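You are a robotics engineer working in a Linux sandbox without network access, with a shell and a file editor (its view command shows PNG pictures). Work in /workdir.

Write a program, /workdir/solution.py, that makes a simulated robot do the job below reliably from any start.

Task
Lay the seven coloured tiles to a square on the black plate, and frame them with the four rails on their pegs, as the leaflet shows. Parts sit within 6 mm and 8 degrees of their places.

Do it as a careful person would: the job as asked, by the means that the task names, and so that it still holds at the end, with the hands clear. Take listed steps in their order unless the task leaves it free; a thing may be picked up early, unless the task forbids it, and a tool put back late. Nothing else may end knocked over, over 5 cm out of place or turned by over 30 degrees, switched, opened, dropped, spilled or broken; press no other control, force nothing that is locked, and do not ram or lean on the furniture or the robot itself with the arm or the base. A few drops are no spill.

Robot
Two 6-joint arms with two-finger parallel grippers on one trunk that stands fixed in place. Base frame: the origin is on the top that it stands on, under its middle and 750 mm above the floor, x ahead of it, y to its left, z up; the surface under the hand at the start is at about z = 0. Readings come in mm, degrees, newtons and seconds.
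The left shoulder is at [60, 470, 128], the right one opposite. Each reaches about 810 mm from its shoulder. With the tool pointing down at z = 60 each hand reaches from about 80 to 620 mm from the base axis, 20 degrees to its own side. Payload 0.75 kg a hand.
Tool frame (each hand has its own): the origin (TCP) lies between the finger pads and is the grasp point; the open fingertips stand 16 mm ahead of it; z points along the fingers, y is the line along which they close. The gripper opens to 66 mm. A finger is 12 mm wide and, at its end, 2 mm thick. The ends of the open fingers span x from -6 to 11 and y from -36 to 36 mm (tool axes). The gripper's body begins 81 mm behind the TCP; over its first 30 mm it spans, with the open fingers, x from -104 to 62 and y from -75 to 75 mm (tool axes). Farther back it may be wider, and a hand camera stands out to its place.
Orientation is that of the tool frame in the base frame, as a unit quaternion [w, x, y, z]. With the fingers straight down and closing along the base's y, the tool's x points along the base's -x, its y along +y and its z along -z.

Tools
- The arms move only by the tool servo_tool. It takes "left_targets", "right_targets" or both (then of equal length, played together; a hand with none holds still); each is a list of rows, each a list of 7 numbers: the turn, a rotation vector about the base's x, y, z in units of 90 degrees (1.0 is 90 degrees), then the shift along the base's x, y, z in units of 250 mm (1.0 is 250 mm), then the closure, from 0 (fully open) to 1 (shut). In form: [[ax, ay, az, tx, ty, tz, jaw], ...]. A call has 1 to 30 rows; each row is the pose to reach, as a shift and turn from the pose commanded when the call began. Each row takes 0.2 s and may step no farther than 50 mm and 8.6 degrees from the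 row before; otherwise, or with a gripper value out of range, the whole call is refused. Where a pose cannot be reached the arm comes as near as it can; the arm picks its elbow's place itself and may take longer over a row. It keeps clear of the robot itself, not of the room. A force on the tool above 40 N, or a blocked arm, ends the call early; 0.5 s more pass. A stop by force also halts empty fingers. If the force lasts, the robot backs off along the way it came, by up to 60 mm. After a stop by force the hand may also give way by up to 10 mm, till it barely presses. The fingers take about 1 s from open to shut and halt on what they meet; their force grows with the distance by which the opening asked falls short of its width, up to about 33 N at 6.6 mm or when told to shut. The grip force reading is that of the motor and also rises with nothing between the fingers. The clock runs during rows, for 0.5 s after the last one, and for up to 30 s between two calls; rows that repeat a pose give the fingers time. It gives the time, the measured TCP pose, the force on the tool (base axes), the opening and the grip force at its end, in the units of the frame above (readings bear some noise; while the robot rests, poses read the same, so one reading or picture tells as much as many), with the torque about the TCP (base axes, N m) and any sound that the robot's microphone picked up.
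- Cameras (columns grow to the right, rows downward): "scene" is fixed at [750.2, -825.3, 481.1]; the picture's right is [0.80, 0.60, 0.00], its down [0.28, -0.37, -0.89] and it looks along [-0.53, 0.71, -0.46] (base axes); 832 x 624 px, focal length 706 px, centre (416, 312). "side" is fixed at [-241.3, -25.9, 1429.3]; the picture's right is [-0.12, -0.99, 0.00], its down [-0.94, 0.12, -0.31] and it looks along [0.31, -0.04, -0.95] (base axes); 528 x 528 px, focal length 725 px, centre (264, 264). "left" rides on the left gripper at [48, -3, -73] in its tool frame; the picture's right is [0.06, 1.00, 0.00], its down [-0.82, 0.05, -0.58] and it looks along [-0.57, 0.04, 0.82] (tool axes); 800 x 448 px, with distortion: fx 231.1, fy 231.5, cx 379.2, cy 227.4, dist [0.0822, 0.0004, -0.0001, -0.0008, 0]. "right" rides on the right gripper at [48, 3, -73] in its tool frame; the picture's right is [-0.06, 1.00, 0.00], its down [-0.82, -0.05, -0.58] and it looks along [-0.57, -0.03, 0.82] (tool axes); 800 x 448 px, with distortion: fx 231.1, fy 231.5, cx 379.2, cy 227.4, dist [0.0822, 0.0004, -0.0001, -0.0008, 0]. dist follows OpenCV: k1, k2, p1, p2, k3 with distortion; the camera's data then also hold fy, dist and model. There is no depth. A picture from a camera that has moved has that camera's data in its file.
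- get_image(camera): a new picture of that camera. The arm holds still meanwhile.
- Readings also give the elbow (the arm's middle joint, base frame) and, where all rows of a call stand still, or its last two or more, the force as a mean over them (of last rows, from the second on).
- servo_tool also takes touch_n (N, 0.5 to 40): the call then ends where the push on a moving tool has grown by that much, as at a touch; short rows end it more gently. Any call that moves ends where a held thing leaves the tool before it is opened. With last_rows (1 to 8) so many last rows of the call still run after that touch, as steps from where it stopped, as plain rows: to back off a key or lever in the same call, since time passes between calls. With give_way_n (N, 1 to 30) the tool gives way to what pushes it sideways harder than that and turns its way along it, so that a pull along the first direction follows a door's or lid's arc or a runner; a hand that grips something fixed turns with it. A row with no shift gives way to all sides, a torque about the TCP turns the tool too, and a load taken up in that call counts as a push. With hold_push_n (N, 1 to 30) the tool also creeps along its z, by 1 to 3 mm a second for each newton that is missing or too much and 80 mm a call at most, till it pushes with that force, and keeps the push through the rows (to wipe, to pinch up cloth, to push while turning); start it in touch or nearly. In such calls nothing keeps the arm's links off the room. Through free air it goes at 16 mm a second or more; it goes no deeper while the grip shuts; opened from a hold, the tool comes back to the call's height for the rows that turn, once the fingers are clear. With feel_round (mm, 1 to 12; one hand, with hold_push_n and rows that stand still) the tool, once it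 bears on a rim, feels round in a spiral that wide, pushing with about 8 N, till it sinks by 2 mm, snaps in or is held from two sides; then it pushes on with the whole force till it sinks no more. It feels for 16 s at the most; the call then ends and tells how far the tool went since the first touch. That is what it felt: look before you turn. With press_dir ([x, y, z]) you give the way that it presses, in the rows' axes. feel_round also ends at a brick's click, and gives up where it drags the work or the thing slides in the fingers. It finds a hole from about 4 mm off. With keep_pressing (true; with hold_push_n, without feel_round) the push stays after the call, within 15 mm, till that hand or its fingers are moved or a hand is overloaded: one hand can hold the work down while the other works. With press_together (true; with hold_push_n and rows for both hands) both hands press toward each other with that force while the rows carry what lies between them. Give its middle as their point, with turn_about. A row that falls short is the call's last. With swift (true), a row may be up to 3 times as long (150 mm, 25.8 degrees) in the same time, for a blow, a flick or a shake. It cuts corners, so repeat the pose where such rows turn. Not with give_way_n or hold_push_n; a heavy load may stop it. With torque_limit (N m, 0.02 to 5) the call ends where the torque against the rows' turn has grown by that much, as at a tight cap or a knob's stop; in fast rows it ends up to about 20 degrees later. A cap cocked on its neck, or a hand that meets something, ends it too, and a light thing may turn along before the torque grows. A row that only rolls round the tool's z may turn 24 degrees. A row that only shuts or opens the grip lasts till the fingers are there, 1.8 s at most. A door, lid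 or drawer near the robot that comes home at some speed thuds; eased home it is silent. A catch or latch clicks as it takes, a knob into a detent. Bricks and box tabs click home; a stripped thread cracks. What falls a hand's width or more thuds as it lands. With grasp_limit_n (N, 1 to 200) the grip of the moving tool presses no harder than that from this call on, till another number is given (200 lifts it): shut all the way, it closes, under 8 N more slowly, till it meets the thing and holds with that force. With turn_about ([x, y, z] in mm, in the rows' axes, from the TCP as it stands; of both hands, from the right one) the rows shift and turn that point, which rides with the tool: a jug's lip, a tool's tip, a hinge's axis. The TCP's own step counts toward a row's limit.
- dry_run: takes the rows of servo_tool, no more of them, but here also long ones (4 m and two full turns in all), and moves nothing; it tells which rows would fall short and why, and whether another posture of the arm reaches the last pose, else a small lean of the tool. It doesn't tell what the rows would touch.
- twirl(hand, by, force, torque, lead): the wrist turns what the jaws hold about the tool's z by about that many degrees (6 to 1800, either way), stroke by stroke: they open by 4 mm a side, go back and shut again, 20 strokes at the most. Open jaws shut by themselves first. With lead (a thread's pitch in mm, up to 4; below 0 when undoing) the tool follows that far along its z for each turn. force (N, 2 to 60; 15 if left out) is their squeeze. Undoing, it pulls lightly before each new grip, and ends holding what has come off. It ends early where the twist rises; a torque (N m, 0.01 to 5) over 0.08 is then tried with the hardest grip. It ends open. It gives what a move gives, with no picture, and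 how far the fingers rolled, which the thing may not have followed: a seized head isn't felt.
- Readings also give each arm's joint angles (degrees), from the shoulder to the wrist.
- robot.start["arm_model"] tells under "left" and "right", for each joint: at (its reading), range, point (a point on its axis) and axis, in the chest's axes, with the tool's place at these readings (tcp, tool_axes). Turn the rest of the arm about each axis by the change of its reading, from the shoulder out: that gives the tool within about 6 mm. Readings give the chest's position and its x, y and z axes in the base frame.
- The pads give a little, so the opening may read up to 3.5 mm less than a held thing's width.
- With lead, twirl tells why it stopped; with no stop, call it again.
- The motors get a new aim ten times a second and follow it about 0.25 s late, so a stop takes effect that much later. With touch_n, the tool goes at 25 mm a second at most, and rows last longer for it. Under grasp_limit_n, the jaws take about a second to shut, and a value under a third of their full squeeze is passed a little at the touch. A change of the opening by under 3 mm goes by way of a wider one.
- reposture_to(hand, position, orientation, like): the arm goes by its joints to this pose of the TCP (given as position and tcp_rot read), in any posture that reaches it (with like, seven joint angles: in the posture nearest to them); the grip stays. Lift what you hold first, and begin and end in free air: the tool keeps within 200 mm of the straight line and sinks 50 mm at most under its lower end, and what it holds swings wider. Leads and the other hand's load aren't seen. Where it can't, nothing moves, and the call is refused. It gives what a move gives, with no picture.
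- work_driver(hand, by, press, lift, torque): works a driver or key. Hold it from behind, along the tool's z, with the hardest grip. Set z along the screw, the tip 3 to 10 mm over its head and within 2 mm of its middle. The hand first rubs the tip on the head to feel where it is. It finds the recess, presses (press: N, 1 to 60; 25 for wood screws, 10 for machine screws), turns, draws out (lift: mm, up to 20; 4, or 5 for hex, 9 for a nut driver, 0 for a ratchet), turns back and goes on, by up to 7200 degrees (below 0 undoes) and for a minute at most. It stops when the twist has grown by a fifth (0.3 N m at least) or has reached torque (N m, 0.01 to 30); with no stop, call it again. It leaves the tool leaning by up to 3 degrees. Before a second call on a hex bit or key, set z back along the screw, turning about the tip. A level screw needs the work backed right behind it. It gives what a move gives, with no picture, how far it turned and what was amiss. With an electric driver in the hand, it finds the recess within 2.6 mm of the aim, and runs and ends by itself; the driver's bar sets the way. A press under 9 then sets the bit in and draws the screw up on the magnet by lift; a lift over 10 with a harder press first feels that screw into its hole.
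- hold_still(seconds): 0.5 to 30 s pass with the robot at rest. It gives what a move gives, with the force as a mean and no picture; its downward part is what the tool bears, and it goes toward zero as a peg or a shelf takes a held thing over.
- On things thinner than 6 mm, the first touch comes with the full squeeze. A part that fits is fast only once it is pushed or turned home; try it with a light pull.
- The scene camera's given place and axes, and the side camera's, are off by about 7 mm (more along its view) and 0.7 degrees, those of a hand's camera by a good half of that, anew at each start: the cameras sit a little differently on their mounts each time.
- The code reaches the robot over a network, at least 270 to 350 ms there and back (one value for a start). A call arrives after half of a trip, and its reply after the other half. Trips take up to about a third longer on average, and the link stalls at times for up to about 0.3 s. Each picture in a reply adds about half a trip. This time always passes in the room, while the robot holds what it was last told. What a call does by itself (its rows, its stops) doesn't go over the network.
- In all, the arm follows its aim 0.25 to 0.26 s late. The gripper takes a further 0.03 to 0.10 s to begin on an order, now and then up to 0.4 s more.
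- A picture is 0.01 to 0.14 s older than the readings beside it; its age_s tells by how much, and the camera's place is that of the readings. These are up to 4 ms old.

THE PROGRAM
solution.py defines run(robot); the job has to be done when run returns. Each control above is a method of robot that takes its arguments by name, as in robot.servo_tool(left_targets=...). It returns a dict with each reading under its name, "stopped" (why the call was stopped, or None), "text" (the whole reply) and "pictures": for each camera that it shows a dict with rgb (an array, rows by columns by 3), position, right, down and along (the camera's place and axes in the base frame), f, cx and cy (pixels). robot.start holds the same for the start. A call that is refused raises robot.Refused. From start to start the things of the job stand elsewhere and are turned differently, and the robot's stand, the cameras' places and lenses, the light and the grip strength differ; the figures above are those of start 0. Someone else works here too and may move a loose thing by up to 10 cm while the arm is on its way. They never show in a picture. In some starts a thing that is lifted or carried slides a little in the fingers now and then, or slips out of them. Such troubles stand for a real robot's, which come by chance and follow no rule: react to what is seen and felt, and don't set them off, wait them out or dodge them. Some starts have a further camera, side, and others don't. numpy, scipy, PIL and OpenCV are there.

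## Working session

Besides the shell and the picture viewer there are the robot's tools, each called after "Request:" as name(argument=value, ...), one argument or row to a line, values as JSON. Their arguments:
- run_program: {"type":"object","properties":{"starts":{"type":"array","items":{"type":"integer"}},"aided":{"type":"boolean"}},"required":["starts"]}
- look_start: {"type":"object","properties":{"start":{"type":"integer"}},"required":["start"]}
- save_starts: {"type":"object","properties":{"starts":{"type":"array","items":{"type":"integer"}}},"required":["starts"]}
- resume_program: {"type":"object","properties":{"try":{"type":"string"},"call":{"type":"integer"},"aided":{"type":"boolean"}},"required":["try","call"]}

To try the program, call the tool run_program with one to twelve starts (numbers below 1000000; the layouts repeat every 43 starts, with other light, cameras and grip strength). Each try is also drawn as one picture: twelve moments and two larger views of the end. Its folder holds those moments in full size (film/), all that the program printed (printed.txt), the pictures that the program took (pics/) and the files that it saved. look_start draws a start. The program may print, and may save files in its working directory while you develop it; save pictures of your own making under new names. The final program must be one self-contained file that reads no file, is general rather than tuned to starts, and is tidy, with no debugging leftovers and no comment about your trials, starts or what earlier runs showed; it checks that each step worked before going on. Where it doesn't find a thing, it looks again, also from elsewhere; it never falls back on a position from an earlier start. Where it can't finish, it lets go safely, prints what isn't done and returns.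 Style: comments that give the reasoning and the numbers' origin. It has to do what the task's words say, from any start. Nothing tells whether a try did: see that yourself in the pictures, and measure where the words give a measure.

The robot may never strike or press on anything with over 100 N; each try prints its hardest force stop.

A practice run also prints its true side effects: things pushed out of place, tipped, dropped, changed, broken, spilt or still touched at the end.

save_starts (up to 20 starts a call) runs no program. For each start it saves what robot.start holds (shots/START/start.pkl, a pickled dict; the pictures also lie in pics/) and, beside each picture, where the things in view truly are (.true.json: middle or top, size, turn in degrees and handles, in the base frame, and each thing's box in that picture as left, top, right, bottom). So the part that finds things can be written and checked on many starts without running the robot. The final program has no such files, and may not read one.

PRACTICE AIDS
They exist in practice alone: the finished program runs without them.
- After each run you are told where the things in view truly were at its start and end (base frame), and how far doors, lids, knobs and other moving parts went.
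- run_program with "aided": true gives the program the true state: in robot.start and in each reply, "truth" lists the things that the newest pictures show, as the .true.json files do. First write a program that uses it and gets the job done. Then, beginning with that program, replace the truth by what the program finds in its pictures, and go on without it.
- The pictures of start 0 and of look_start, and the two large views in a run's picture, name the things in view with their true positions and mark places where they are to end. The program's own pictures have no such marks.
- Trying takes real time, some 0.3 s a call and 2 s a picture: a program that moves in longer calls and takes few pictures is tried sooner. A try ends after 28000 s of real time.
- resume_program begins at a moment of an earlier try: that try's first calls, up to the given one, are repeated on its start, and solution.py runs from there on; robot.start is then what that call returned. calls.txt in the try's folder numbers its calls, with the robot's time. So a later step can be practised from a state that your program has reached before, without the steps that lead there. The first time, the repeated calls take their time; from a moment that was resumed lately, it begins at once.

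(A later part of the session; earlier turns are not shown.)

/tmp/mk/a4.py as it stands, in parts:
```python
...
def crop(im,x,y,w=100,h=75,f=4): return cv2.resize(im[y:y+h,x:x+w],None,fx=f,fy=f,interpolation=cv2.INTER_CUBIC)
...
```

Request:
run_program(
  starts=[344,346,347,349,353,357,362,363,365,368,371,378],
)

```text
start 344: the program ran to its end; ended at 1491 s after 704 calls; force stops 0; side effects: none; picture: runs/047_start344/film.png
truly, at the start (base frame, mm): frame rail middle [71.0, -167.0, 6.0], turned 96.0 degrees; frame rail middle [337.0, -215.0, 16.0], turned -147.0 degrees; frame rail middle [443.0, -306.0, 16.0], turned 94.0 degrees; frame rail middle [551.0, -330.0, 6.0], turned 132.0 degrees; large triangle tile middle [153.0, 252.0, 3.0], turned 89.0 degrees; large triangle tile middle [432.0, 269.0, 3.0], turned -72.0 degrees; small triangle tile middle [215.0, -282.0, 3.0], turned -86.0 degrees; small triangle tile middle [256.0, 225.0, 3.0], turned 123.0 degrees; parallelogram tile middle [238.0, -359.0, 3.0], turned -87.0 degrees; medium triangle tile middle [383.0, 126.0, 3.0], turned -90.0 degrees; square tile middle [156.0, -51.0, 3.0], turned 166.0 degrees; colour reader switch middle [335.0, -517.0, 33.0], turned to -12.0 degrees (shut -12.0, open 12.0); read button middle [266.0, -517.0, 34.0], slid to -0.0 (shut 0.0, open 3.0); wooden cube middle [425.0, 445.0, 15.0], turned -110.0 degrees; wooden cube middle [395.0, 515.0, 15.0], turned -55.0 degrees; posting box lid middle [422.0, 655.0, 84.0], turned to -0.0 degrees (shut 0.0, open 105.0)
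truly, at the end (base frame, mm): frame rail middle [257.0, -34.0, 20.0], turned 90.0 degrees; frame rail middle [404.0, -16.0, 20.0], turned 90.0 degrees; frame rail middle [321.0, 48.0, 20.0], turned 180.0 degrees; frame rail middle [339.0, -99.0, 20.0], turned 0.0 degrees; large triangle tile middle [391.0, -29.0, 17.0], turned -141.0 degrees; large triangle tile middle [329.0, -86.0, 17.0], turned 129.0 degrees; small triangle tile middle [365.0, 35.0, 17.0], turned -141.0 degrees; small triangle tile middle [302.0, -24.0, 17.0], turned -141.0 degrees; parallelogram tile middle [284.0, -42.0, 17.0], turned -6.0 degrees; medium triangle tile middle [288.0, 21.0, 17.0], turned 129.0 degrees; square tile middle [332.0, 6.0, 17.0], turned 135.0 degrees; read button middle [266.0, -517.0, 34.0], slid to -0.0 (shut 0.0, open 3.0); colour reader middle [300.0, -475.0, 14.0], turned -90.0 degrees; tangram tray middle [275.0, 425.0, 5.0], turned -90.0 degrees; colour reader switch middle [335.0, -517.0, 33.0], turned to -12.0 degrees (shut -12.0, open 12.0); wooden cube middle [395.0, 515.0, 15.0], turned -55.0 degrees
truly, parts that move: colour reader switch turns from -12 (shut) to 12 (open) degrees: -12 at the start, -12 to -12 on the way, -12 at the end; read button slides from 0 (shut) to 3 (open) mm: -0 at the start, -0 to -0 on the way, -0 at the end; posting box lid turns from 0 (shut) to 105 (open) degrees: -0 at the start, -0 to -0 on the way, -0 at the end; turntable switch turns from -12 (shut) to 12 (open) degrees: -12 at the start, -12 to -12 on the way, -12 at the end; turntable plate turns from 0 (shut) to 360 (open) degrees: -0 at the start, -0 to -0 on the way, -0 at the end; timer start button slides from 0 (shut) to 3 (open) mm: -0 at the start, -0 to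 -0 on the way, -0 at the end
Looking again, since a rail slipped out of the fingers.
Looking again, since a rail slipped out of the fingers.
Looking again, since the yellow tile slipped out of the fingers.
The square is laid and framed.

start 346: the program ran to its end; ended at 1583 s after 719 calls; force stops 0; side effects: none; picture: runs/047_start346/film.png
truly, at the start (base frame, mm): frame rail middle [338.0, -318.0, 6.0], turned 1.0 degrees; frame rail middle [365.0, -206.0, 16.0], turned -90.0 degrees; frame rail middle [422.0, -215.0, 16.0], turned -84.0 degrees; frame rail middle [504.0, -291.0, 10.0], turned 69.0 degrees; large triangle tile middle [219.0, 315.0, 3.0], turned -96.0 degrees; large triangle tile middle [384.0, 303.0, 3.0], turned -87.0 degrees; small triangle tile middle [146.0, -19.0, 3.0], turned -132.0 degrees; small triangle tile middle [256.0, 217.0, 8.0], turned 71.0 degrees; parallelogram tile middle [187.0, -149.0, 3.0], turned 169.0 degrees; medium triangle tile middle [153.0, 100.0, 3.0], turned 42.0 degrees; square tile middle [253.0, 218.0, 3.0], turned -29.0 degrees; frame plate middle [330.0, 25.0, 11.0], turned -90.0 degrees; rail board middle [390.0, -206.0, 5.0], turned -90.0 degrees; tangram leaflet middle [595.0, 10.0, 133.0], turned -90.0 degrees; colour reader middle [300.0, -425.0, 14.0], turned -90.0 degrees; wooden cube middle [415.0, 425.0, 15.0], turned -78.0 degrees
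truly, at the end (base frame, mm): frame rail middle [339.0, -49.0, 20.0], turned 0.0 degrees; frame rail middle [404.0, 33.0, 20.0], turned -90.0 degrees; frame rail middle [322.0, 98.0, 20.0], turned 0.0 degrees; frame rail middle [257.0, 16.0, 20.0], turned -90.0 degrees; large triangle tile middle [391.0, 20.0, 17.0], turned -141.0 degrees; large triangle tile middle [328.0, -36.0, 17.0], turned 129.0 degrees; small triangle tile middle [365.0, 85.0, 17.0], turned -141.0 degrees; small triangle tile middle [302.0, 25.0, 17.0], turned -141.0 degrees; parallelogram tile middle [284.0, 8.0, 17.0], turned 174.0 degrees; medium triangle tile middle [288.0, 71.0, 17.0], turned 129.0 degrees; square tile middle [331.0, 56.0, 17.0], turned -45.0 degrees; read button middle [266.0, -467.0, 34.0], slid to -0.0 (shut 0.0, open 3.0); colour reader switch middle [335.0, -467.0, 33.0], turned to -12.0 degrees (shut -12.0, open 12.0); colour reader middle [300.0, -425.0, 14.0], turned -90.0 degrees; tangram tray middle [275.0, 475.0, 5.0], turned -90.0 degrees; timer start button middle [230.0, -589.0, 28.0], slid to -0.0 (shut 0.0, open 3.0)
truly, parts that move: read button slides from 0 (shut) to 3 (open) mm: -0 at the start, -0 to -0 on the way, -0 at the end; colour reader switch turns from -12 (shut) to 12 (open) degrees: -12 at the start, -12 to -12 on the way, -12 at the end; timer start button slides from 0 (shut) to 3 (open) mm: -0 at the start, -0 to -0 on the way, -0 at the end; turntable switch turns from -12 (shut) to 12 (open) degrees: -12 at the start, -12 to -12 on the way, -12 at the end; turntable plate turns from 0 (shut) to 360 (open) degrees: -0 at the start, -0 to -0 on the way, -0 at the end
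Looking again, since seen from close by, the orange tile needs another grasp.
Looking again, since the orange tile slipped out of the fingers.
The square is laid and framed.

start 347: the program ran to its end; ended at 1480 s after 656 calls; force stops 0; side effects: none; picture: runs/047_start347/film.png
truly, at the start (base frame, mm): frame rail middle [278.0, -239.0, 16.0], turned -100.0 degrees; frame rail middle [137.0, -206.0, 6.0], turned -176.0 degrees; frame rail middle [365.0, -210.0, 16.0], turned -90.0 degrees; frame rail middle [415.0, -210.0, 16.0], turned -90.0 degrees; large triangle tile middle [133.0, 272.0, 3.0], turned -59.0 degrees; large triangle tile middle [283.0, 300.0, 3.0], turned -25.0 degrees; small triangle tile middle [121.0, 0.0, 6.0], turned 127.0 degrees; small triangle tile middle [170.0, 257.0, 8.0], turned 31.0 degrees; parallelogram tile middle [155.0, -260.0, 3.0], turned -98.0 degrees; medium triangle tile middle [308.0, 177.0, 3.0], turned -94.0 degrees; square tile middle [89.0, 22.0, 3.0], turned -66.0 degrees; frame plate middle [280.0, 25.0, 11.0], turned -90.0 degrees; tangram leaflet middle [545.0, 10.0, 133.0], turned -90.0 degrees; rail board middle [340.0, -210.0, 5.0], turned -90.0 degrees; colour reader middle [250.0, -425.0, 14.0], turned -90.0 degrees; colour reader switch middle [285.0, -467.0, 33.0], turned to -12.0 degrees (shut -12.0, open 12.0)
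truly, at the end (base frame, mm): frame rail middle [354.0, 34.0, 20.0], turned -90.0 degrees; frame rail middle [271.0, 98.0, 20.0], turned 0.0 degrees; frame rail middle [289.0, -49.0, 20.0], turned 180.0 degrees; frame rail middle [207.0, 16.0, 20.0], turned -90.0 degrees; large triangle tile middle [341.0, 21.0, 17.0], turned -141.0 degrees; large triangle tile middle [277.0, -36.0, 17.0], turned 129.0 degrees; small triangle tile middle [314.0, 84.0, 17.0], turned -141.0 degrees; small triangle tile middle [251.0, 25.0, 17.0], turned -141.0 degrees; parallelogram tile middle [233.0, 8.0, 17.0], turned -6.0 degrees; medium triangle tile middle [236.0, 70.0, 17.0], turned 128.0 degrees; square tile middle [281.0, 55.0, 17.0], turned -135.0 degrees; colour reader switch middle [285.0, -467.0, 33.0], turned to -12.0 degrees (shut -12.0, open 12.0); read button middle [216.0, -467.0, 34.0], slid to -0.0 (shut 0.0, open 3.0); colour reader middle [250.0, -425.0, 14.0], turned -90.0 degrees; wooden cube middle [365.0, 425.0, 15.0], turned -78.0 degrees; tangram tray middle [225.0, 475.0, 5.0], turned -90.0 degrees
truly, parts that move: colour reader switch turns from -12 (shut) to 12 (open) degrees: -12 at the start, -12 to -12 on the way, -12 at the end; read button slides from 0 (shut) to 3 (open) mm: -0 at the start, -0 to -0 on the way, -0 at the end; turntable switch turns from -12 (shut) to 12 (open) degrees: -12 at the start, -12 to -12 on the way, -12 at the end; timer start button slides from 0 (shut) to 3 (open) mm: -0 at the start, -0 to -0 on the way, -0 at the end
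Looking again, since the fingers did not close on the orange tile.
Looking again, since the left hand was stopped on its way down: stopped in row 8 (left hand): the held thing left the tool; the commanded pose is now the measured one.
Looking again, since the green tile slipped out of the fingers.
Looking again, since seen from close by, a rail needs another grasp.
Looking again, since a rail slipped out of the fingers.
The square is laid and framed.

start 349: the program ran to its end; ended at 1718 s after 859 calls; force stops 0; side effects: none; picture: runs/047_start349/film.png
truly, at the start (base frame, mm): frame rail middle [89.0, -243.0, 6.0], turned -71.0 degrees; frame rail middle [300.0, -289.0, 16.0], turned 116.0 degrees; frame rail middle [415.0, -310.0, 16.0], turned -90.0 degrees; frame rail middle [520.0, -343.0, 13.0], turned -13.0 degrees; large triangle tile middle [292.0, 169.0, 3.0], turned 143.0 degrees; large triangle tile middle [427.0, 208.0, 3.0], turned -93.0 degrees; small triangle tile middle [94.0, -42.0, 3.0], turned -35.0 degrees; small triangle tile middle [167.0, 60.0, 3.0], turned 100.0 degrees; parallelogram tile middle [185.0, -298.0, 3.0], turned -13.0 degrees; medium triangle tile middle [422.0, 89.0, 3.0], turned 95.0 degrees; square tile middle [258.0, 97.0, 3.0], turned -27.0 degrees; frame plate middle [330.0, -75.0, 11.0], turned -90.0 degrees; rail board middle [390.0, -310.0, 5.0], turned -90.0 degrees; colour reader middle [300.0, -525.0, 14.0], turned -90.0 degrees; tangram leaflet middle [595.0, -90.0, 133.0], turned -90.0 degrees; colour reader switch middle [335.0, -567.0, 33.0], turned to -12.0 degrees (shut -12.0, open 12.0)
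truly, at the end (base frame, mm): frame rail middle [321.0, -1.0, 20.0], turned 0.0 degrees; frame rail middle [404.0, -66.0, 20.0], turned -90.0 degrees; frame rail middle [340.0, -148.0, 20.0], turned 0.0 degrees; frame rail middle [257.0, -84.0, 20.0], turned -90.0 degrees; large triangle tile middle [391.0, -79.0, 17.0], turned -141.0 degrees; large triangle tile middle [328.0, -135.0, 17.0], turned 129.0 degrees; small triangle tile middle [365.0, -14.0, 17.0], turned -141.0 degrees; small triangle tile middle [302.0, -74.0, 17.0], turned -141.0 degrees; parallelogram tile middle [284.0, -91.0, 17.0], turned -6.0 degrees; medium triangle tile middle [286.0, -29.0, 17.0], turned 130.0 degrees; square tile middle [332.0, -43.0, 17.0], turned 45.0 degrees; colour reader middle [300.0, -525.0, 14.0], turned -90.0 degrees; read button middle [266.0, -567.0, 34.0], slid to -0.0 (shut 0.0, open 3.0); tangram tray middle [275.0, 375.0, 5.0], turned -90.0 degrees; colour reader switch middle [335.0, -567.0, 33.0], turned to -12.0 degrees (shut -12.0, open 12.0); wooden cube middle [395.0, 465.0, 15.0], turned -55.0 degrees
truly, parts that move: colour reader switch turns from -12 (shut) to 12 (open) degrees: -12 at the start, -12 to -12 on the way, -12 at the end; read button slides from 0 (shut) to 3 (open) mm: -0 at the start, -0 to -0 on the way, -0 at the end; posting box lid turns from 0 (shut) to 105 (open) degrees: -0 at the start, -0 to -0 on the way, -0 at the end; turntable switch turns from -12 (shut) to 12 (open) degrees: -12 at the start, -12 to -12 on the way, -12 at the end; turntable plate turns from 0 (shut) to 360 (open) degrees: -0 at the start, -0 to -0 on the way, -0 at the end
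Looking again, since the fingers did not close on the purple tile.
Looking again, since the left hand was stopped on its way down: stopped in row 9 (left hand): the held thing left the tool; the commanded pose is now the measured one.
Looking again, since the green tile slipped out of the fingers.
The square is laid and framed.

start 353: the program ran to its end; ended at 1907 s after 843 calls; force stops 0; side effects: none; picture: runs/047_start353/film.png
truly, at the start (base frame, mm): frame rail middle [84.0, -89.0, 6.0], turned -103.0 degrees; frame rail middle [227.0, -129.0, 14.0], turned 0.0 degrees; frame rail middle [345.0, -221.0, 16.0], turned 75.0 degrees; frame rail middle [397.0, -163.0, 16.0], turned 89.0 degrees; large triangle tile middle [129.0, 307.0, 3.0], turned 1.0 degrees; large triangle tile middle [443.0, 297.0, 3.0], turned -75.0 degrees; small triangle tile middle [166.0, -197.0, 3.0], turned -50.0 degrees; small triangle tile middle [259.0, 279.0, 3.0], turned 94.0 degrees; parallelogram tile middle [154.0, -263.0, 3.0], turned -89.0 degrees; medium triangle tile middle [302.0, 198.0, 3.0], turned -77.0 degrees; square tile middle [112.0, 29.0, 3.0], turned -172.0 degrees; frame plate middle [280.0, 25.0, 11.0], turned -90.0 degrees; tangram leaflet middle [545.0, 10.0, 133.0], turned -90.0 degrees; rail board middle [340.0, -210.0, 5.0], turned -90.0 degrees; colour reader middle [250.0, -425.0, 14.0], turned -90.0 degrees; colour reader switch middle [285.0, -467.0, 33.0], turned to -12.0 degrees (shut -12.0, open 12.0)
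truly, at the end (base frame, mm): frame rail middle [207.0, 16.0, 20.0], turned -90.0 degrees; frame rail middle [289.0, -49.0, 20.0], turned 0.0 degrees; frame rail middle [354.0, 34.0, 20.0], turned 90.0 degrees; frame rail middle [271.0, 98.0, 20.0], turned -180.0 degrees; large triangle tile middle [341.0, 21.0, 17.0], turned -141.0 degrees; large triangle tile middle [279.0, -36.0, 17.0], turned 129.0 degrees; small triangle tile middle [314.0, 85.0, 17.0], turned -141.0 degrees; small triangle tile middle [252.0, 25.0, 17.0], turned -141.0 degrees; parallelogram tile middle [235.0, 8.0, 17.0], turned -6.0 degrees; medium triangle tile middle [236.0, 71.0, 17.0], turned 130.0 degrees; square tile middle [281.0, 56.0, 17.0], turned 135.0 degrees; colour reader switch middle [285.0, -467.0, 33.0], turned to -12.0 degrees (shut -12.0, open 12.0); read button middle [216.0, -467.0, 34.0], slid to -0.0 (shut 0.0, open 3.0); colour reader middle [250.0, -425.0, 14.0], turned -90.0 degrees; tangram tray middle [225.0, 475.0, 5.0], turned -90.0 degrees; wooden cube middle [365.0, 425.0, 15.0], turned -78.0 degrees
truly, parts that move: colour reader switch turns from -12 (shut) to 12 (open) degrees: -12 at the start, -12 to -12 on the way, -12 at the end; read button slides from 0 (shut) to 3 (open) mm: -0 at the start, -0 to -0 on the way, -0 at the end; turntable switch turns from -12 (shut) to 12 (open) degrees: -12 at the start, -12 to -12 on the way, -12 at the end; timer start button slides from 0 (shut) to 3 (open) mm: -0 at the start, -0 to -0 on the way, -0 at the end
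Looking again, since a rail is no longer where it was.
Looking again, since the right hand was stopped on its way down: stopped in row 13 (right hand): the held thing left the tool; the commanded pose is now the measured one.
Looking again, since the red tile slipped out of the fingers.
Looking again, since the red tile left the proper place.
Looking again, since the purple tile slipped out of the fingers.
Looking again, since the fingers did not close on the purple tile.
Looking again, since a rail slipped out of the fingers.
The square is laid and framed.

start 357: the program ran to its end; ended at 1759 s after 786 calls; force stops 0; side effects: none; picture: runs/047_start357/film.png
truly, at the start (base frame, mm): frame rail middle [124.0, -225.0, 6.0], turned -104.0 degrees; frame rail middle [315.0, -310.0, 16.0], turned -90.0 degrees; frame rail middle [366.0, -420.0, 10.0], turned -176.0 degrees; frame rail middle [415.0, -310.0, 16.0], turned -90.0 degrees; large triangle tile middle [153.0, 200.0, 3.0], turned 39.0 degrees; large triangle tile middle [418.0, 217.0, 3.0], turned 152.0 degrees; small triangle tile middle [100.0, 32.0, 3.0], turned -66.0 degrees; small triangle tile middle [186.0, 114.0, 3.0], turned -26.0 degrees; parallelogram tile middle [141.0, -355.0, 3.0], turned -65.0 degrees; medium triangle tile middle [299.0, 94.0, 3.0], turned -91.0 degrees; square tile middle [276.0, 171.0, 3.0], turned -42.0 degrees; frame plate middle [280.0, -75.0, 11.0], turned -90.0 degrees; rail board middle [340.0, -310.0, 5.0], turned -90.0 degrees; tangram leaflet middle [556.0, -84.0, 133.0], turned -90.0 degrees; colour reader middle [250.0, -525.0, 14.0], turned -90.0 degrees; colour reader switch middle [285.0, -567.0, 33.0], turned to -12.0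 degrees (shut -12.0, open 12.0)
truly, at the end (base frame, mm): frame rail middle [289.0, -148.0, 20.0], turned 180.0 degrees; frame rail middle [354.0, -66.0, 20.0], turned 90.0 degrees; frame rail middle [207.0, -84.0, 20.0], turned 90.0 degrees; frame rail middle [271.0, -2.0, 20.0], turned 0.0 degrees; large triangle tile middle [341.0, -78.0, 17.0], turned -141.0 degrees; large triangle tile middle [279.0, -135.0, 17.0], turned 129.0 degrees; small triangle tile middle [314.0, -15.0, 17.0], turned -141.0 degrees; small triangle tile middle [252.0, -74.0, 17.0], turned -141.0 degrees; parallelogram tile middle [234.0, -92.0, 17.0], turned 174.0 degrees; medium triangle tile middle [236.0, -30.0, 17.0], turned 129.0 degrees; square tile middle [281.0, -44.0, 17.0], turned -45.0 degrees; wooden cube middle [345.0, 465.0, 15.0], turned -55.0 degrees; colour reader middle [250.0, -525.0, 14.0], turned -90.0 degrees; colour reader switch middle [285.0, -567.0, 33.0], turned to -12.0 degrees (shut -12.0, open 12.0); tangram tray middle [225.0, 375.0, 5.0], turned -90.0 degrees; read button middle [216.0, -567.0, 34.0], slid to -0.0 (shut 0.0, open 3.0)
truly, parts that move: colour reader switch turns from -12 (shut) to 12 (open) degrees: -12 at the start, -12 to -12 on the way, -12 at the end; read button slides from 0 (shut) to 3 (open) mm: -0 at the start, -0 to -0 on the way, -0 at the end; posting box lid turns from 0 (shut) to 105 (open) degrees: -0 at the start, -0 to -0 on the way, -0 at the end; turntable switch turns from -12 (shut) to 12 (open) degrees: -12 at the start, -12 to -12 on the way, -12 at the end; turntable plate turns from 0 (shut) to 360 (open) degrees: -0 at the start, -0 to -0 on the way, -0 at the end
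Looking again, since the right hand was stopped on its way down: stopped in row 8 (right hand): the held thing left the tool; the commanded pose is now the measured one.
Looking again, since the red tile slipped out of the fingers.
Looking again, since the fingers did not close on a rail.
The square is laid and framed.

start 362: the program ran to its end; ended at 1444 s after 652 calls; force stops 0; side effects: none; picture: runs/047_start362/film.png
truly, at the start (base frame, mm): frame rail middle [383.0, -91.0, 9.0], turned 178.0 degrees; frame rail middle [359.0, -203.0, 16.0], turned -91.0 degrees; frame rail middle [409.0, -204.0, 16.0], turned -91.0 degrees; frame rail middle [478.0, -303.0, 16.0], turned -55.0 degrees; large triangle tile middle [199.0, 306.0, 3.0], turned 47.0 degrees; large triangle tile middle [524.0, 337.0, 3.0], turned -135.0 degrees; small triangle tile middle [123.0, -183.0, 3.0], turned 57.0 degrees; small triangle tile middle [207.0, 176.0, 3.0], turned 35.0 degrees; parallelogram tile middle [213.0, -279.0, 3.0], turned -106.0 degrees; medium triangle tile middle [337.0, 187.0, 3.0], turned -86.0 degrees; square tile middle [79.0, 137.0, 3.0], turned 56.0 degrees; frame plate middle [330.0, 25.0, 11.0], turned -90.0 degrees; rail board middle [384.0, -204.0, 5.0], turned -91.0 degrees; tangram leaflet middle [595.0, 10.0, 133.0], turned -90.0 degrees; colour reader middle [300.0, -425.0, 14.0], turned -90.0 degrees; colour reader switch middle [335.0, -467.0, 33.0], turned to -12.0 degrees (shut -12.0, open 12.0)
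truly, at the end (base frame, mm): frame rail middle [258.0, 15.0, 20.0], turned 90.0 degrees; frame rail middle [404.0, 33.0, 20.0], turned -90.0 degrees; frame rail middle [340.0, -50.0, 20.0], turned 180.0 degrees; frame rail middle [322.0, 97.0, 20.0], turned 0.0 degrees; large triangle tile middle [391.0, 19.0, 17.0], turned -141.0 degrees; large triangle tile middle [328.0, -37.0, 17.0], turned 129.0 degrees; small triangle tile middle [365.0, 83.0, 17.0], turned -141.0 degrees; small triangle tile middle [301.0, 24.0, 17.0], turned -141.0 degrees; parallelogram tile middle [283.0, 8.0, 17.0], turned 173.0 degrees; medium triangle tile middle [287.0, 70.0, 17.0], turned 128.0 degrees; square tile middle [331.0, 53.0, 17.0], turned 135.0 degrees; read button middle [266.0, -467.0, 34.0], slid to -0.0 (shut 0.0, open 3.0); colour reader switch middle [335.0, -467.0, 33.0], turned to -12.0 degrees (shut -12.0, open 12.0); colour reader middle [300.0, -425.0, 14.0], turned -90.0 degrees; tangram tray middle [275.0, 475.0, 5.0], turned -90.0 degrees; timer start button middle [230.0, -589.0, 28.0], slid to -0.0 (shut 0.0, open 3.0)
truly, parts that move: colour reader switch turns from -12 (shut) to 12 (open) degrees: -12 at the start, -12 to -12 on the way, -12 at the end; read button slides from 0 (shut) to 3 (open) mm: -0 at the start, -0 to -0 on the way, -0 at the end; timer start button slides from 0 (shut) to 3 (open) mm: -0 at the start, -0 to -0 on the way, -0 at the end; turntable switch turns from -12 (shut) to 12 (open) degrees: -12 at the start, -12 to -12 on the way, -12 at the end; turntable plate turns from 0 (shut) to 360 (open) degrees: -0 at the start, -0 to -0 on the way, -0 at the end
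The square is laid and framed.

start 363: the program ran to its end; ended at 1411 s after 618 calls; force stops 0; side effects: none; picture: runs/047_start363/film.png
truly, at the start (base frame, mm): frame rail middle [334.0, -131.0, 16.0], turned -119.0 degrees; frame rail middle [177.0, -114.0, 9.0], turned -46.0 degrees; frame rail middle [408.0, -177.0, 16.0], turned -88.0 degrees; frame rail middle [458.0, -175.0, 16.0], turned -88.0 degrees; large triangle tile middle [109.0, 327.0, 3.0], turned -80.0 degrees; large triangle tile middle [482.0, 377.0, 3.0], turned 82.0 degrees; small triangle tile middle [158.0, 127.0, 3.0], turned -45.0 degrees; small triangle tile middle [258.0, 309.0, 3.0], turned -58.0 degrees; parallelogram tile middle [167.0, -227.0, 3.0], turned -115.0 degrees; medium triangle tile middle [385.0, 279.0, 3.0], turned 179.0 degrees; square tile middle [226.0, -110.0, 3.0], turned -87.0 degrees; frame plate middle [330.0, 75.0, 11.0], turned -90.0 degrees; rail board middle [383.0, -178.0, 5.0], turned -88.0 degrees; tangram leaflet middle [595.0, 60.0, 133.0], turned -90.0 degrees; colour reader middle [300.0, -375.0, 14.0], turned -90.0 degrees; colour reader switch middle [335.0, -417.0, 33.0], turned to -12.0 degrees (shut -12.0, open 12.0)
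truly, at the end (base frame, mm): frame rail middle [321.0, 148.0, 20.0], turned 0.0 degrees; frame rail middle [404.0, 84.0, 20.0], turned 90.0 degrees; frame rail middle [339.0, 1.0, 20.0], turned 180.0 degrees; frame rail middle [257.0, 66.0, 20.0], turned 90.0 degrees; large triangle tile middle [391.0, 70.0, 17.0], turned -141.0 degrees; large triangle tile middle [328.0, 14.0, 17.0], turned 129.0 degrees; small triangle tile middle [364.0, 134.0, 17.0], turned -141.0 degrees; small triangle tile middle [302.0, 75.0, 17.0], turned -141.0 degrees; parallelogram tile middle [284.0, 58.0, 17.0], turned 174.0 degrees; medium triangle tile middle [286.0, 119.0, 17.0], turned 129.0 degrees; square tile middle [331.0, 105.0, 17.0], turned -135.0 degrees; read button middle [266.0, -417.0, 34.0], slid to -0.0 (shut 0.0, open 3.0); colour reader switch middle [335.0, -417.0, 33.0], turned to -12.0 degrees (shut -12.0, open 12.0); colour reader middle [300.0, -375.0, 14.0], turned -90.0 degrees; timer start button middle [230.0, -539.0, 28.0], slid to -0.0 (shut 0.0, open 3.0); tangram tray middle [275.0, 525.0, 5.0], turned -90.0 degrees
truly, parts that move: colour reader switch turns from -12 (shut) to 12 (open) degrees: -12 at the start, -12 to -12 on the way, -12 at the end; read button slides from 0 (shut) to 3 (open) mm: -0 at the start, -0 to -0 on the way, -0 at the end; timer start button slides from 0 (shut) to 3 (open) mm: -0 at the start, -0 to -0 on the way, -0 at the end; timer reset button slides from 0 (shut) to 3 (open) mm: -0 at the start, -0 to -0 on the way, -0 at the end; turntable switch turns from -12 (shut) to 12 (open) degrees: -12 at the start, -12 to -12 on the way, -12 at the end
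The square is laid and framed.

start 365: the program ran to its end; ended at 1482 s after 655 calls; force stops 0; side effects: none; picture: runs/047_start365/film.png
truly, at the start (base frame, mm): frame rail middle [275.0, -113.0, 14.0], turned -3.0 degrees; frame rail middle [149.0, 52.0, 6.0], turned -99.0 degrees; frame rail middle [395.0, -98.0, 16.0], turned -79.0 degrees; frame rail middle [473.0, -197.0, 16.0], turned -70.0 degrees; large triangle tile middle [215.0, 417.0, 3.0], turned -119.0 degrees; large triangle tile middle [425.0, 408.0, 3.0], turned 140.0 degrees; small triangle tile middle [207.0, -183.0, 3.0], turned -19.0 degrees; small triangle tile middle [230.0, 284.0, 3.0], turned 33.0 degrees; parallelogram tile middle [109.0, -145.0, 3.0], turned 32.0 degrees; medium triangle tile middle [343.0, 281.0, 3.0], turned -87.0 degrees; square tile middle [166.0, 196.0, 3.0], turned -73.0 degrees; rail board middle [390.0, -110.0, 5.0], turned -90.0 degrees; frame plate middle [330.0, 125.0, 11.0], turned -90.0 degrees; colour reader middle [300.0, -325.0, 14.0], turned -90.0 degrees; colour reader switch middle [335.0, -367.0, 33.0], turned to -12.0 degrees (shut -12.0, open 12.0); read button middle [266.0, -367.0, 34.0], slid to -0.0 (shut 0.0, open 3.0)
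truly, at the end (base frame, mm): frame rail middle [322.0, 198.0, 20.0], turned 0.0 degrees; frame rail middle [404.0, 134.0, 20.0], turned -90.0 degrees; frame rail middle [340.0, 52.0, 20.0], turned -180.0 degrees; frame rail middle [257.0, 116.0, 20.0], turned 90.0 degrees; large triangle tile middle [391.0, 121.0, 17.0], turned -141.0 degrees; large triangle tile middle [329.0, 64.0, 17.0], turned 129.0 degrees; small triangle tile middle [364.0, 185.0, 17.0], turned -141.0 degrees; small triangle tile middle [302.0, 125.0, 17.0], turned -141.0 degrees; parallelogram tile middle [284.0, 108.0, 17.0], turned 174.0 degrees; medium triangle tile middle [287.0, 170.0, 17.0], turned 129.0 degrees; square tile middle [331.0, 155.0, 17.0], turned -45.0 degrees; read button middle [266.0, -367.0, 34.0], slid to -0.0 (shut 0.0, open 3.0); timer start button middle [230.0, -489.0, 28.0], slid to -0.0 (shut 0.0, open 3.0); colour reader switch middle [335.0, -367.0, 33.0], turned to -12.0 degrees (shut -12.0, open 12.0); puzzle timer middle [245.0, -510.0, 11.0], turned -90.0 degrees; colour reader middle [300.0, -325.0, 14.0], turned -90.0 degrees
truly, parts that move: colour reader switch turns from -12 (shut) to 12 (open) degrees: -12 at the start, -12 to -12 on the way, -12 at the end; read button slides from 0 (shut) to 3 (open) mm: -0 at the start, -0 to -0 on the way, -0 at the end; turntable switch turns from -12 (shut) to 12 (open) degrees: -12 at the start, -12 to -12 on the way, -12 at the end; timer start button slides from 0 (shut) to 3 (open) mm: -0 at the start, -0 to -0 on the way, -0 at the end; timer reset button slides from 0 (shut) to 3 (open) mm: -0 at the start, -0 to -0 on the way, -0 at the end; turntable plate turns from 0 (shut) to 360 (open) degrees: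 -0 at the start, -0 to -0 on the way, -0 at the end
Looking again, since the red tile is no longer where it was.
The square is laid and framed.

start 368: the program ran to its end; ended at 1652 s after 725 calls; force stops 0; side effects: none; picture: runs/047_start368/film.png
truly, at the start (base frame, mm): frame rail middle [177.0, -50.0, 6.0], turned -95.0 degrees; frame rail middle [356.0, -147.0, 16.0], turned -104.0 degrees; frame rail middle [316.0, -263.0, 9.0], turned -5.0 degrees; frame rail middle [416.0, -158.0, 16.0], turned -95.0 degrees; large triangle tile middle [135.0, 285.0, 3.0], turned -51.0 degrees; large triangle tile middle [437.0, 392.0, 3.0], turned 86.0 degrees; small triangle tile middle [159.0, 102.0, 3.0], turned -158.0 degrees; small triangle tile middle [429.0, 244.0, 3.0], turned 135.0 degrees; parallelogram tile middle [169.0, -248.0, 3.0], turned 170.0 degrees; medium triangle tile middle [280.0, 277.0, 3.0], turned 68.0 degrees; square tile middle [278.0, 363.0, 3.0], turned 141.0 degrees; rail board middle [341.0, -151.0, 5.0], turned -95.0 degrees; frame plate middle [330.0, 75.0, 11.0], turned -90.0 degrees; tangram leaflet middle [595.0, 55.0, 133.0], turned -91.0 degrees; colour reader middle [300.0, -375.0, 14.0], turned -90.0 degrees; colour reader switch middle [335.0, -417.0, 33.0], turned to -12.0 degrees (shut -12.0, open 12.0)
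truly, at the end (base frame, mm): 
truly, parts that move: colour reader switch turns from -12 (shut) to 12 (open) degrees: -12 at the start, -12 to -12 on the way, -12 at the end; read button slides from 0 (shut) to 3 (open) mm: -0 at the start, -0 to -0 on the way, -0 at the end; timer start button slides from 0 (shut) to 3 (open) mm: -0 at the start, -0 to -0 on the way, -0 at the end; turntable switch turns from -12 (shut) to 12 (open) degrees: -12 at the start, -12 to -12 on the way, -12 at the end
Looking again, since the fingers did not close on a rail.
Looking again, since the left hand was stopped on its way down: stopped in row 5 (left hand): the held thing left the tool; the commanded pose is now the measured one.
Looking again, since the orange tile slipped out of the fingers.
The square is laid and framed.

start 371: the program ran to its end; ended at 2046 s after 911 calls; force stops 0; side effects: none; picture: runs/047_start371/film.png
truly, at the start (base frame, mm): frame rail middle [312.0, -232.0, 16.0], turned -89.0 degrees; frame rail middle [362.0, -231.0, 16.0], turned -89.0 degrees; frame rail middle [412.0, -230.0, 16.0], turned -89.0 degrees; frame rail middle [552.0, -257.0, 11.0], turned -179.0 degrees; large triangle tile middle [165.0, 278.0, 3.0], turned 25.0 degrees; large triangle tile middle [480.0, 285.0, 3.0], turned -92.0 degrees; small triangle tile middle [220.0, -203.0, 3.0], turned -71.0 degrees; small triangle tile middle [295.0, 311.0, 3.0], turned -51.0 degrees; parallelogram tile middle [192.0, -288.0, 3.0], turned -110.0 degrees; medium triangle tile middle [360.0, 187.0, 3.0], turned -66.0 degrees; square tile middle [149.0, 108.0, 3.0], turned 43.0 degrees; frame plate middle [330.0, 25.0, 11.0], turned -90.0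 degrees; turntable switch middle [449.0, -470.0, 27.0], turned to -12.0 degrees (shut -12.0, open 12.0); colour reader switch middle [335.0, -467.0, 33.0], turned to -12.0 degrees (shut -12.0, open 12.0); colour reader middle [300.0, -425.0, 14.0], turned -90.0 degrees; turntable plate middle [555.0, -470.0, 40.0], turned to -0.0 degrees (shut 0.0, open 360.0)
truly, at the end (base frame, mm): frame rail middle [404.0, 34.0, 20.0], turned -90.0 degrees; frame rail middle [339.0, -49.0, 20.0], turned -180.0 degrees; frame rail middle [321.0, 98.0, 20.0], turned 0.0 degrees; frame rail middle [257.0, 16.0, 20.0], turned -90.0 degrees; large triangle tile middle [391.0, 21.0, 17.0], turned -141.0 degrees; large triangle tile middle [328.0, -36.0, 17.0], turned 129.0 degrees; small triangle tile middle [364.0, 84.0, 17.0], turned -141.0 degrees; small triangle tile middle [301.0, 25.0, 17.0], turned -141.0 degrees; parallelogram tile middle [283.0, 8.0, 17.0], turned -6.0 degrees; medium triangle tile middle [286.0, 70.0, 17.0], turned 129.0 degrees; square tile middle [330.0, 55.0, 17.0], turned 45.0 degrees; read button middle [266.0, -467.0, 34.0], slid to -0.0 (shut 0.0, open 3.0); colour reader switch middle [335.0, -467.0, 33.0], turned to -12.0 degrees (shut -12.0, open 12.0); colour reader middle [300.0, -425.0, 14.0], turned -90.0 degrees; tangram tray middle [275.0, 475.0, 5.0], turned -90.0 degrees; wooden cube middle [415.0, 425.0, 15.0], turned -78.0 degrees
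truly, parts that move: turntable switch turns from -12 (shut) to 12 (open) degrees: -12 at the start, -12 to -12 on the way, -12 at the end; colour reader switch turns from -12 (shut) to 12 (open) degrees: -12 at the start, -12 to -12 on the way, -12 at the end; turntable plate turns from 0 (shut) to 360 (open) degrees: -0 at the start, -0 to -0 on the way, -0 at the end; read button slides from 0 (shut) to 3 (open) mm: -0 at the start, -0 to -0 on the way, -0 at the end; timer start button slides from 0 (shut) to 3 (open) mm: -0 at the start, -0 to -0 on the way, -0 at the end
Looking again, since the blue tile slipped out of the fingers.
Looking again, since the blue tile slipped out of the fingers.
Looking again, since the left hand was stopped on its way down: stopped in row 11 (left hand): the held thing left the tool; the commanded pose is now the measured one.
Looking again, since the blue tile slipped out of the fingers.
Looking again, since the blue tile left the proper place.
Looking again, since the left hand was stopped on its way down: stopped in row 4 (left hand): the held thing left the tool; the commanded pose is now the measured one.
Looking again, since the blue tile slipped out of the fingers.
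Looking again, since the blue tile left the proper place.
Looking again, since the red tile slipped out of the fingers.
Looking again, since the green tile slipped out of the fingers.
The square is laid and framed.

start 378: the program ran to its end; ended at 1583 s after 718 calls; force stops 0; side effects: none; picture: runs/047_start378/film.png
truly, at the start (base frame, mm): frame rail middle [405.0, -220.0, 16.0], turned -91.0 degrees; frame rail middle [78.0, -188.0, 6.0], turned -73.0 degrees; frame rail middle [360.0, -303.0, 16.0], turned -79.0 degrees; frame rail middle [588.0, -319.0, 6.0], turned -47.0 degrees; large triangle tile middle [218.0, 243.0, 3.0], turned 156.0 degrees; large triangle tile middle [381.0, 181.0, 3.0], turned 59.0 degrees; small triangle tile middle [174.0, -327.0, 3.0], turned -178.0 degrees; small triangle tile middle [207.0, 169.0, 3.0], turned -144.0 degrees; parallelogram tile middle [221.0, -256.0, 3.0], turned -87.0 degrees; medium triangle tile middle [551.0, 245.0, 3.0], turned 68.0 degrees; square tile middle [122.0, 103.0, 3.0], turned 126.0 degrees; frame plate middle [330.0, -25.0, 11.0], turned -90.0 degrees; colour reader switch middle [335.0, -517.0, 33.0], turned to -12.0 degrees (shut -12.0, open 12.0); colour reader middle [300.0, -475.0, 14.0], turned -90.0 degrees; turntable switch middle [449.0, -520.0, 27.0], turned to -12.0 degrees (shut -12.0, open 12.0); read button middle [266.0, -517.0, 34.0], slid to -0.0 (shut 0.0, open 3.0)
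truly, at the end (base frame, mm): frame rail middle [340.0, -98.0, 20.0], turned -180.0 degrees; frame rail middle [321.0, 49.0, 20.0], turned 0.0 degrees; frame rail middle [403.0, -16.0, 20.0], turned 90.0 degrees; frame rail middle [257.0, -34.0, 20.0], turned 90.0 degrees; large triangle tile middle [391.0, -29.0, 17.0], turned -141.0 degrees; large triangle tile middle [328.0, -86.0, 17.0], turned 129.0 degrees; small triangle tile middle [365.0, 36.0, 17.0], turned -140.0 degrees; small triangle tile middle [301.0, -25.0, 17.0], turned -141.0 degrees; parallelogram tile middle [283.0, -42.0, 17.0], turned -6.0 degrees; medium triangle tile middle [287.0, 21.0, 17.0], turned 129.0 degrees; square tile middle [331.0, 5.0, 17.0], turned 45.0 degrees; read button middle [266.0, -517.0, 34.0], slid to -0.0 (shut 0.0, open 3.0); colour reader middle [300.0, -475.0, 14.0], turned -90.0 degrees; colour reader switch middle [335.0, -517.0, 33.0], turned to -12.0 degrees (shut -12.0, open 12.0); tangram tray middle [275.0, 425.0, 5.0], turned -90.0 degrees; wooden cube middle [425.0, 445.0, 15.0], turned -110.0 degrees
truly, parts that move: colour reader switch turns from -12 (shut) to 12 (open) degrees: -12 at the start, -12 to -12 on the way, -12 at the end; turntable switch turns from -12 (shut) to 12 (open) degrees: -12 at the start, -12 to -12 on the way, -12 at the end; read button slides from 0 (shut) to 3 (open) mm: -0 at the start, -0 to -0 on the way, -0 at the end; timer start button slides from 0 (shut) to 3 (open) mm: -0 at the start, -0 to -0 on the way, -0 at the end; turntable plate turns from 0 (shut) to 360 (open) degrees: -0 at the start, -0 to -0 on the way, -0 at the end
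The square is laid and framed.
```

View /workdir/runs/047_start368/film.png

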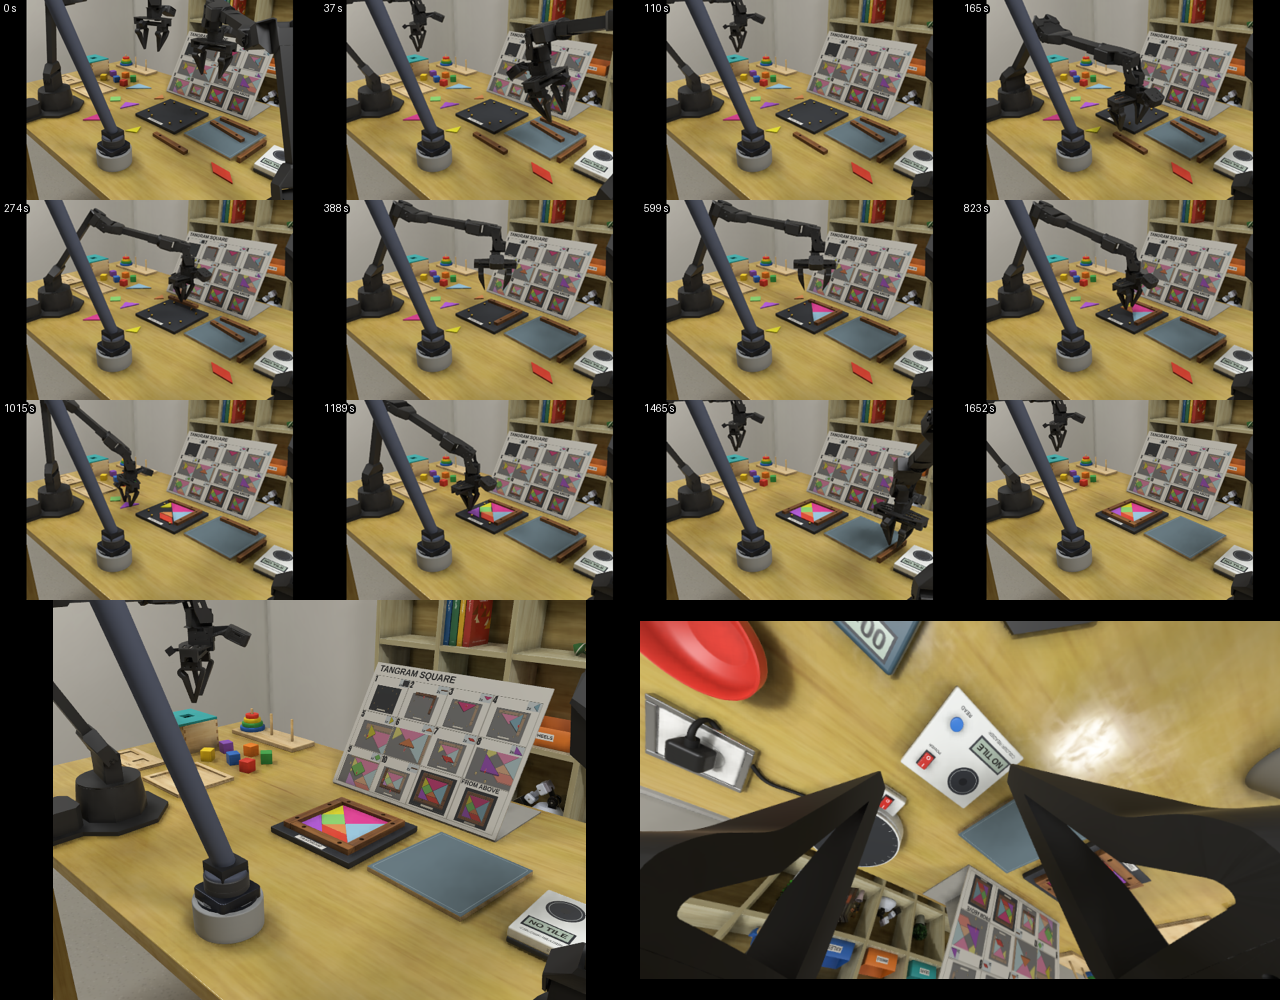

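```bash
cd /workdir && cp solution.py solution_047.py && ls runs/047_start368 runs/047_start368/film && tail -15 runs/047_start368/calls.txt | cut -c1-200; ls runs/047_start368/pics | tail -8
```

```text
runs/047_start368:
calls.txt
film
film.png
pics
printed.txt
solution.py

runs/047_start368/film:
00_0s.png
01_37s.png
02_110s.png
03_165s.png
04_274s.png
05_388s.png
06_599s.png
07_823s.png
08_1015s.png
09_1189s.png
10_1465s.png
11_1652s.png
711 1623.8 s servo_tool
712 1625.3 s servo_tool
713 1626.6 s servo_tool
714 1627.1 s get_image
715 1628.6 s servo_tool
716 1629.8 s servo_tool
717 1631.5 s servo_tool
718 1635.0 s servo_tool
719 1635.3 s get_image
720 1640.8 s servo_tool
721 1642.1 s servo_tool
722 1642.5 s get_image
723 1646.7 s servo_tool
724 1647.7 s servo_tool
725 1651.8 s servo_tool
767_left.json
767_left.png
775_left.json
775_left.png
780_left.json
780_left.png
783_left.json
783_left.png
```

View /workdir/runs/047_start368/pics/783_left.png

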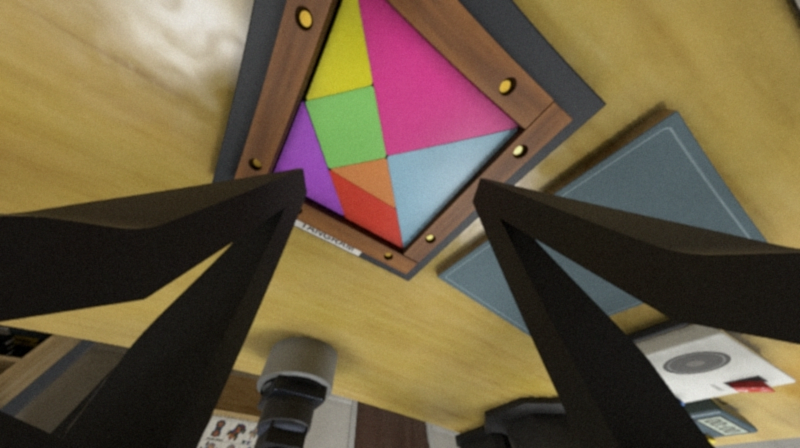

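```bash
cd /workdir && python3 - <<'E'
from PIL import Image
im=Image.open('runs/047_start368/film/11_1652s.png'); print(im.size)
w,h=im.size
c=im.crop((int(w*0.38),int(h*0.45),int(w*0.72),int(h*0.70))).resize((1130,624),Image.LANCZOS); c.save('v/a.png')
E
```

```text
(640, 400)
```

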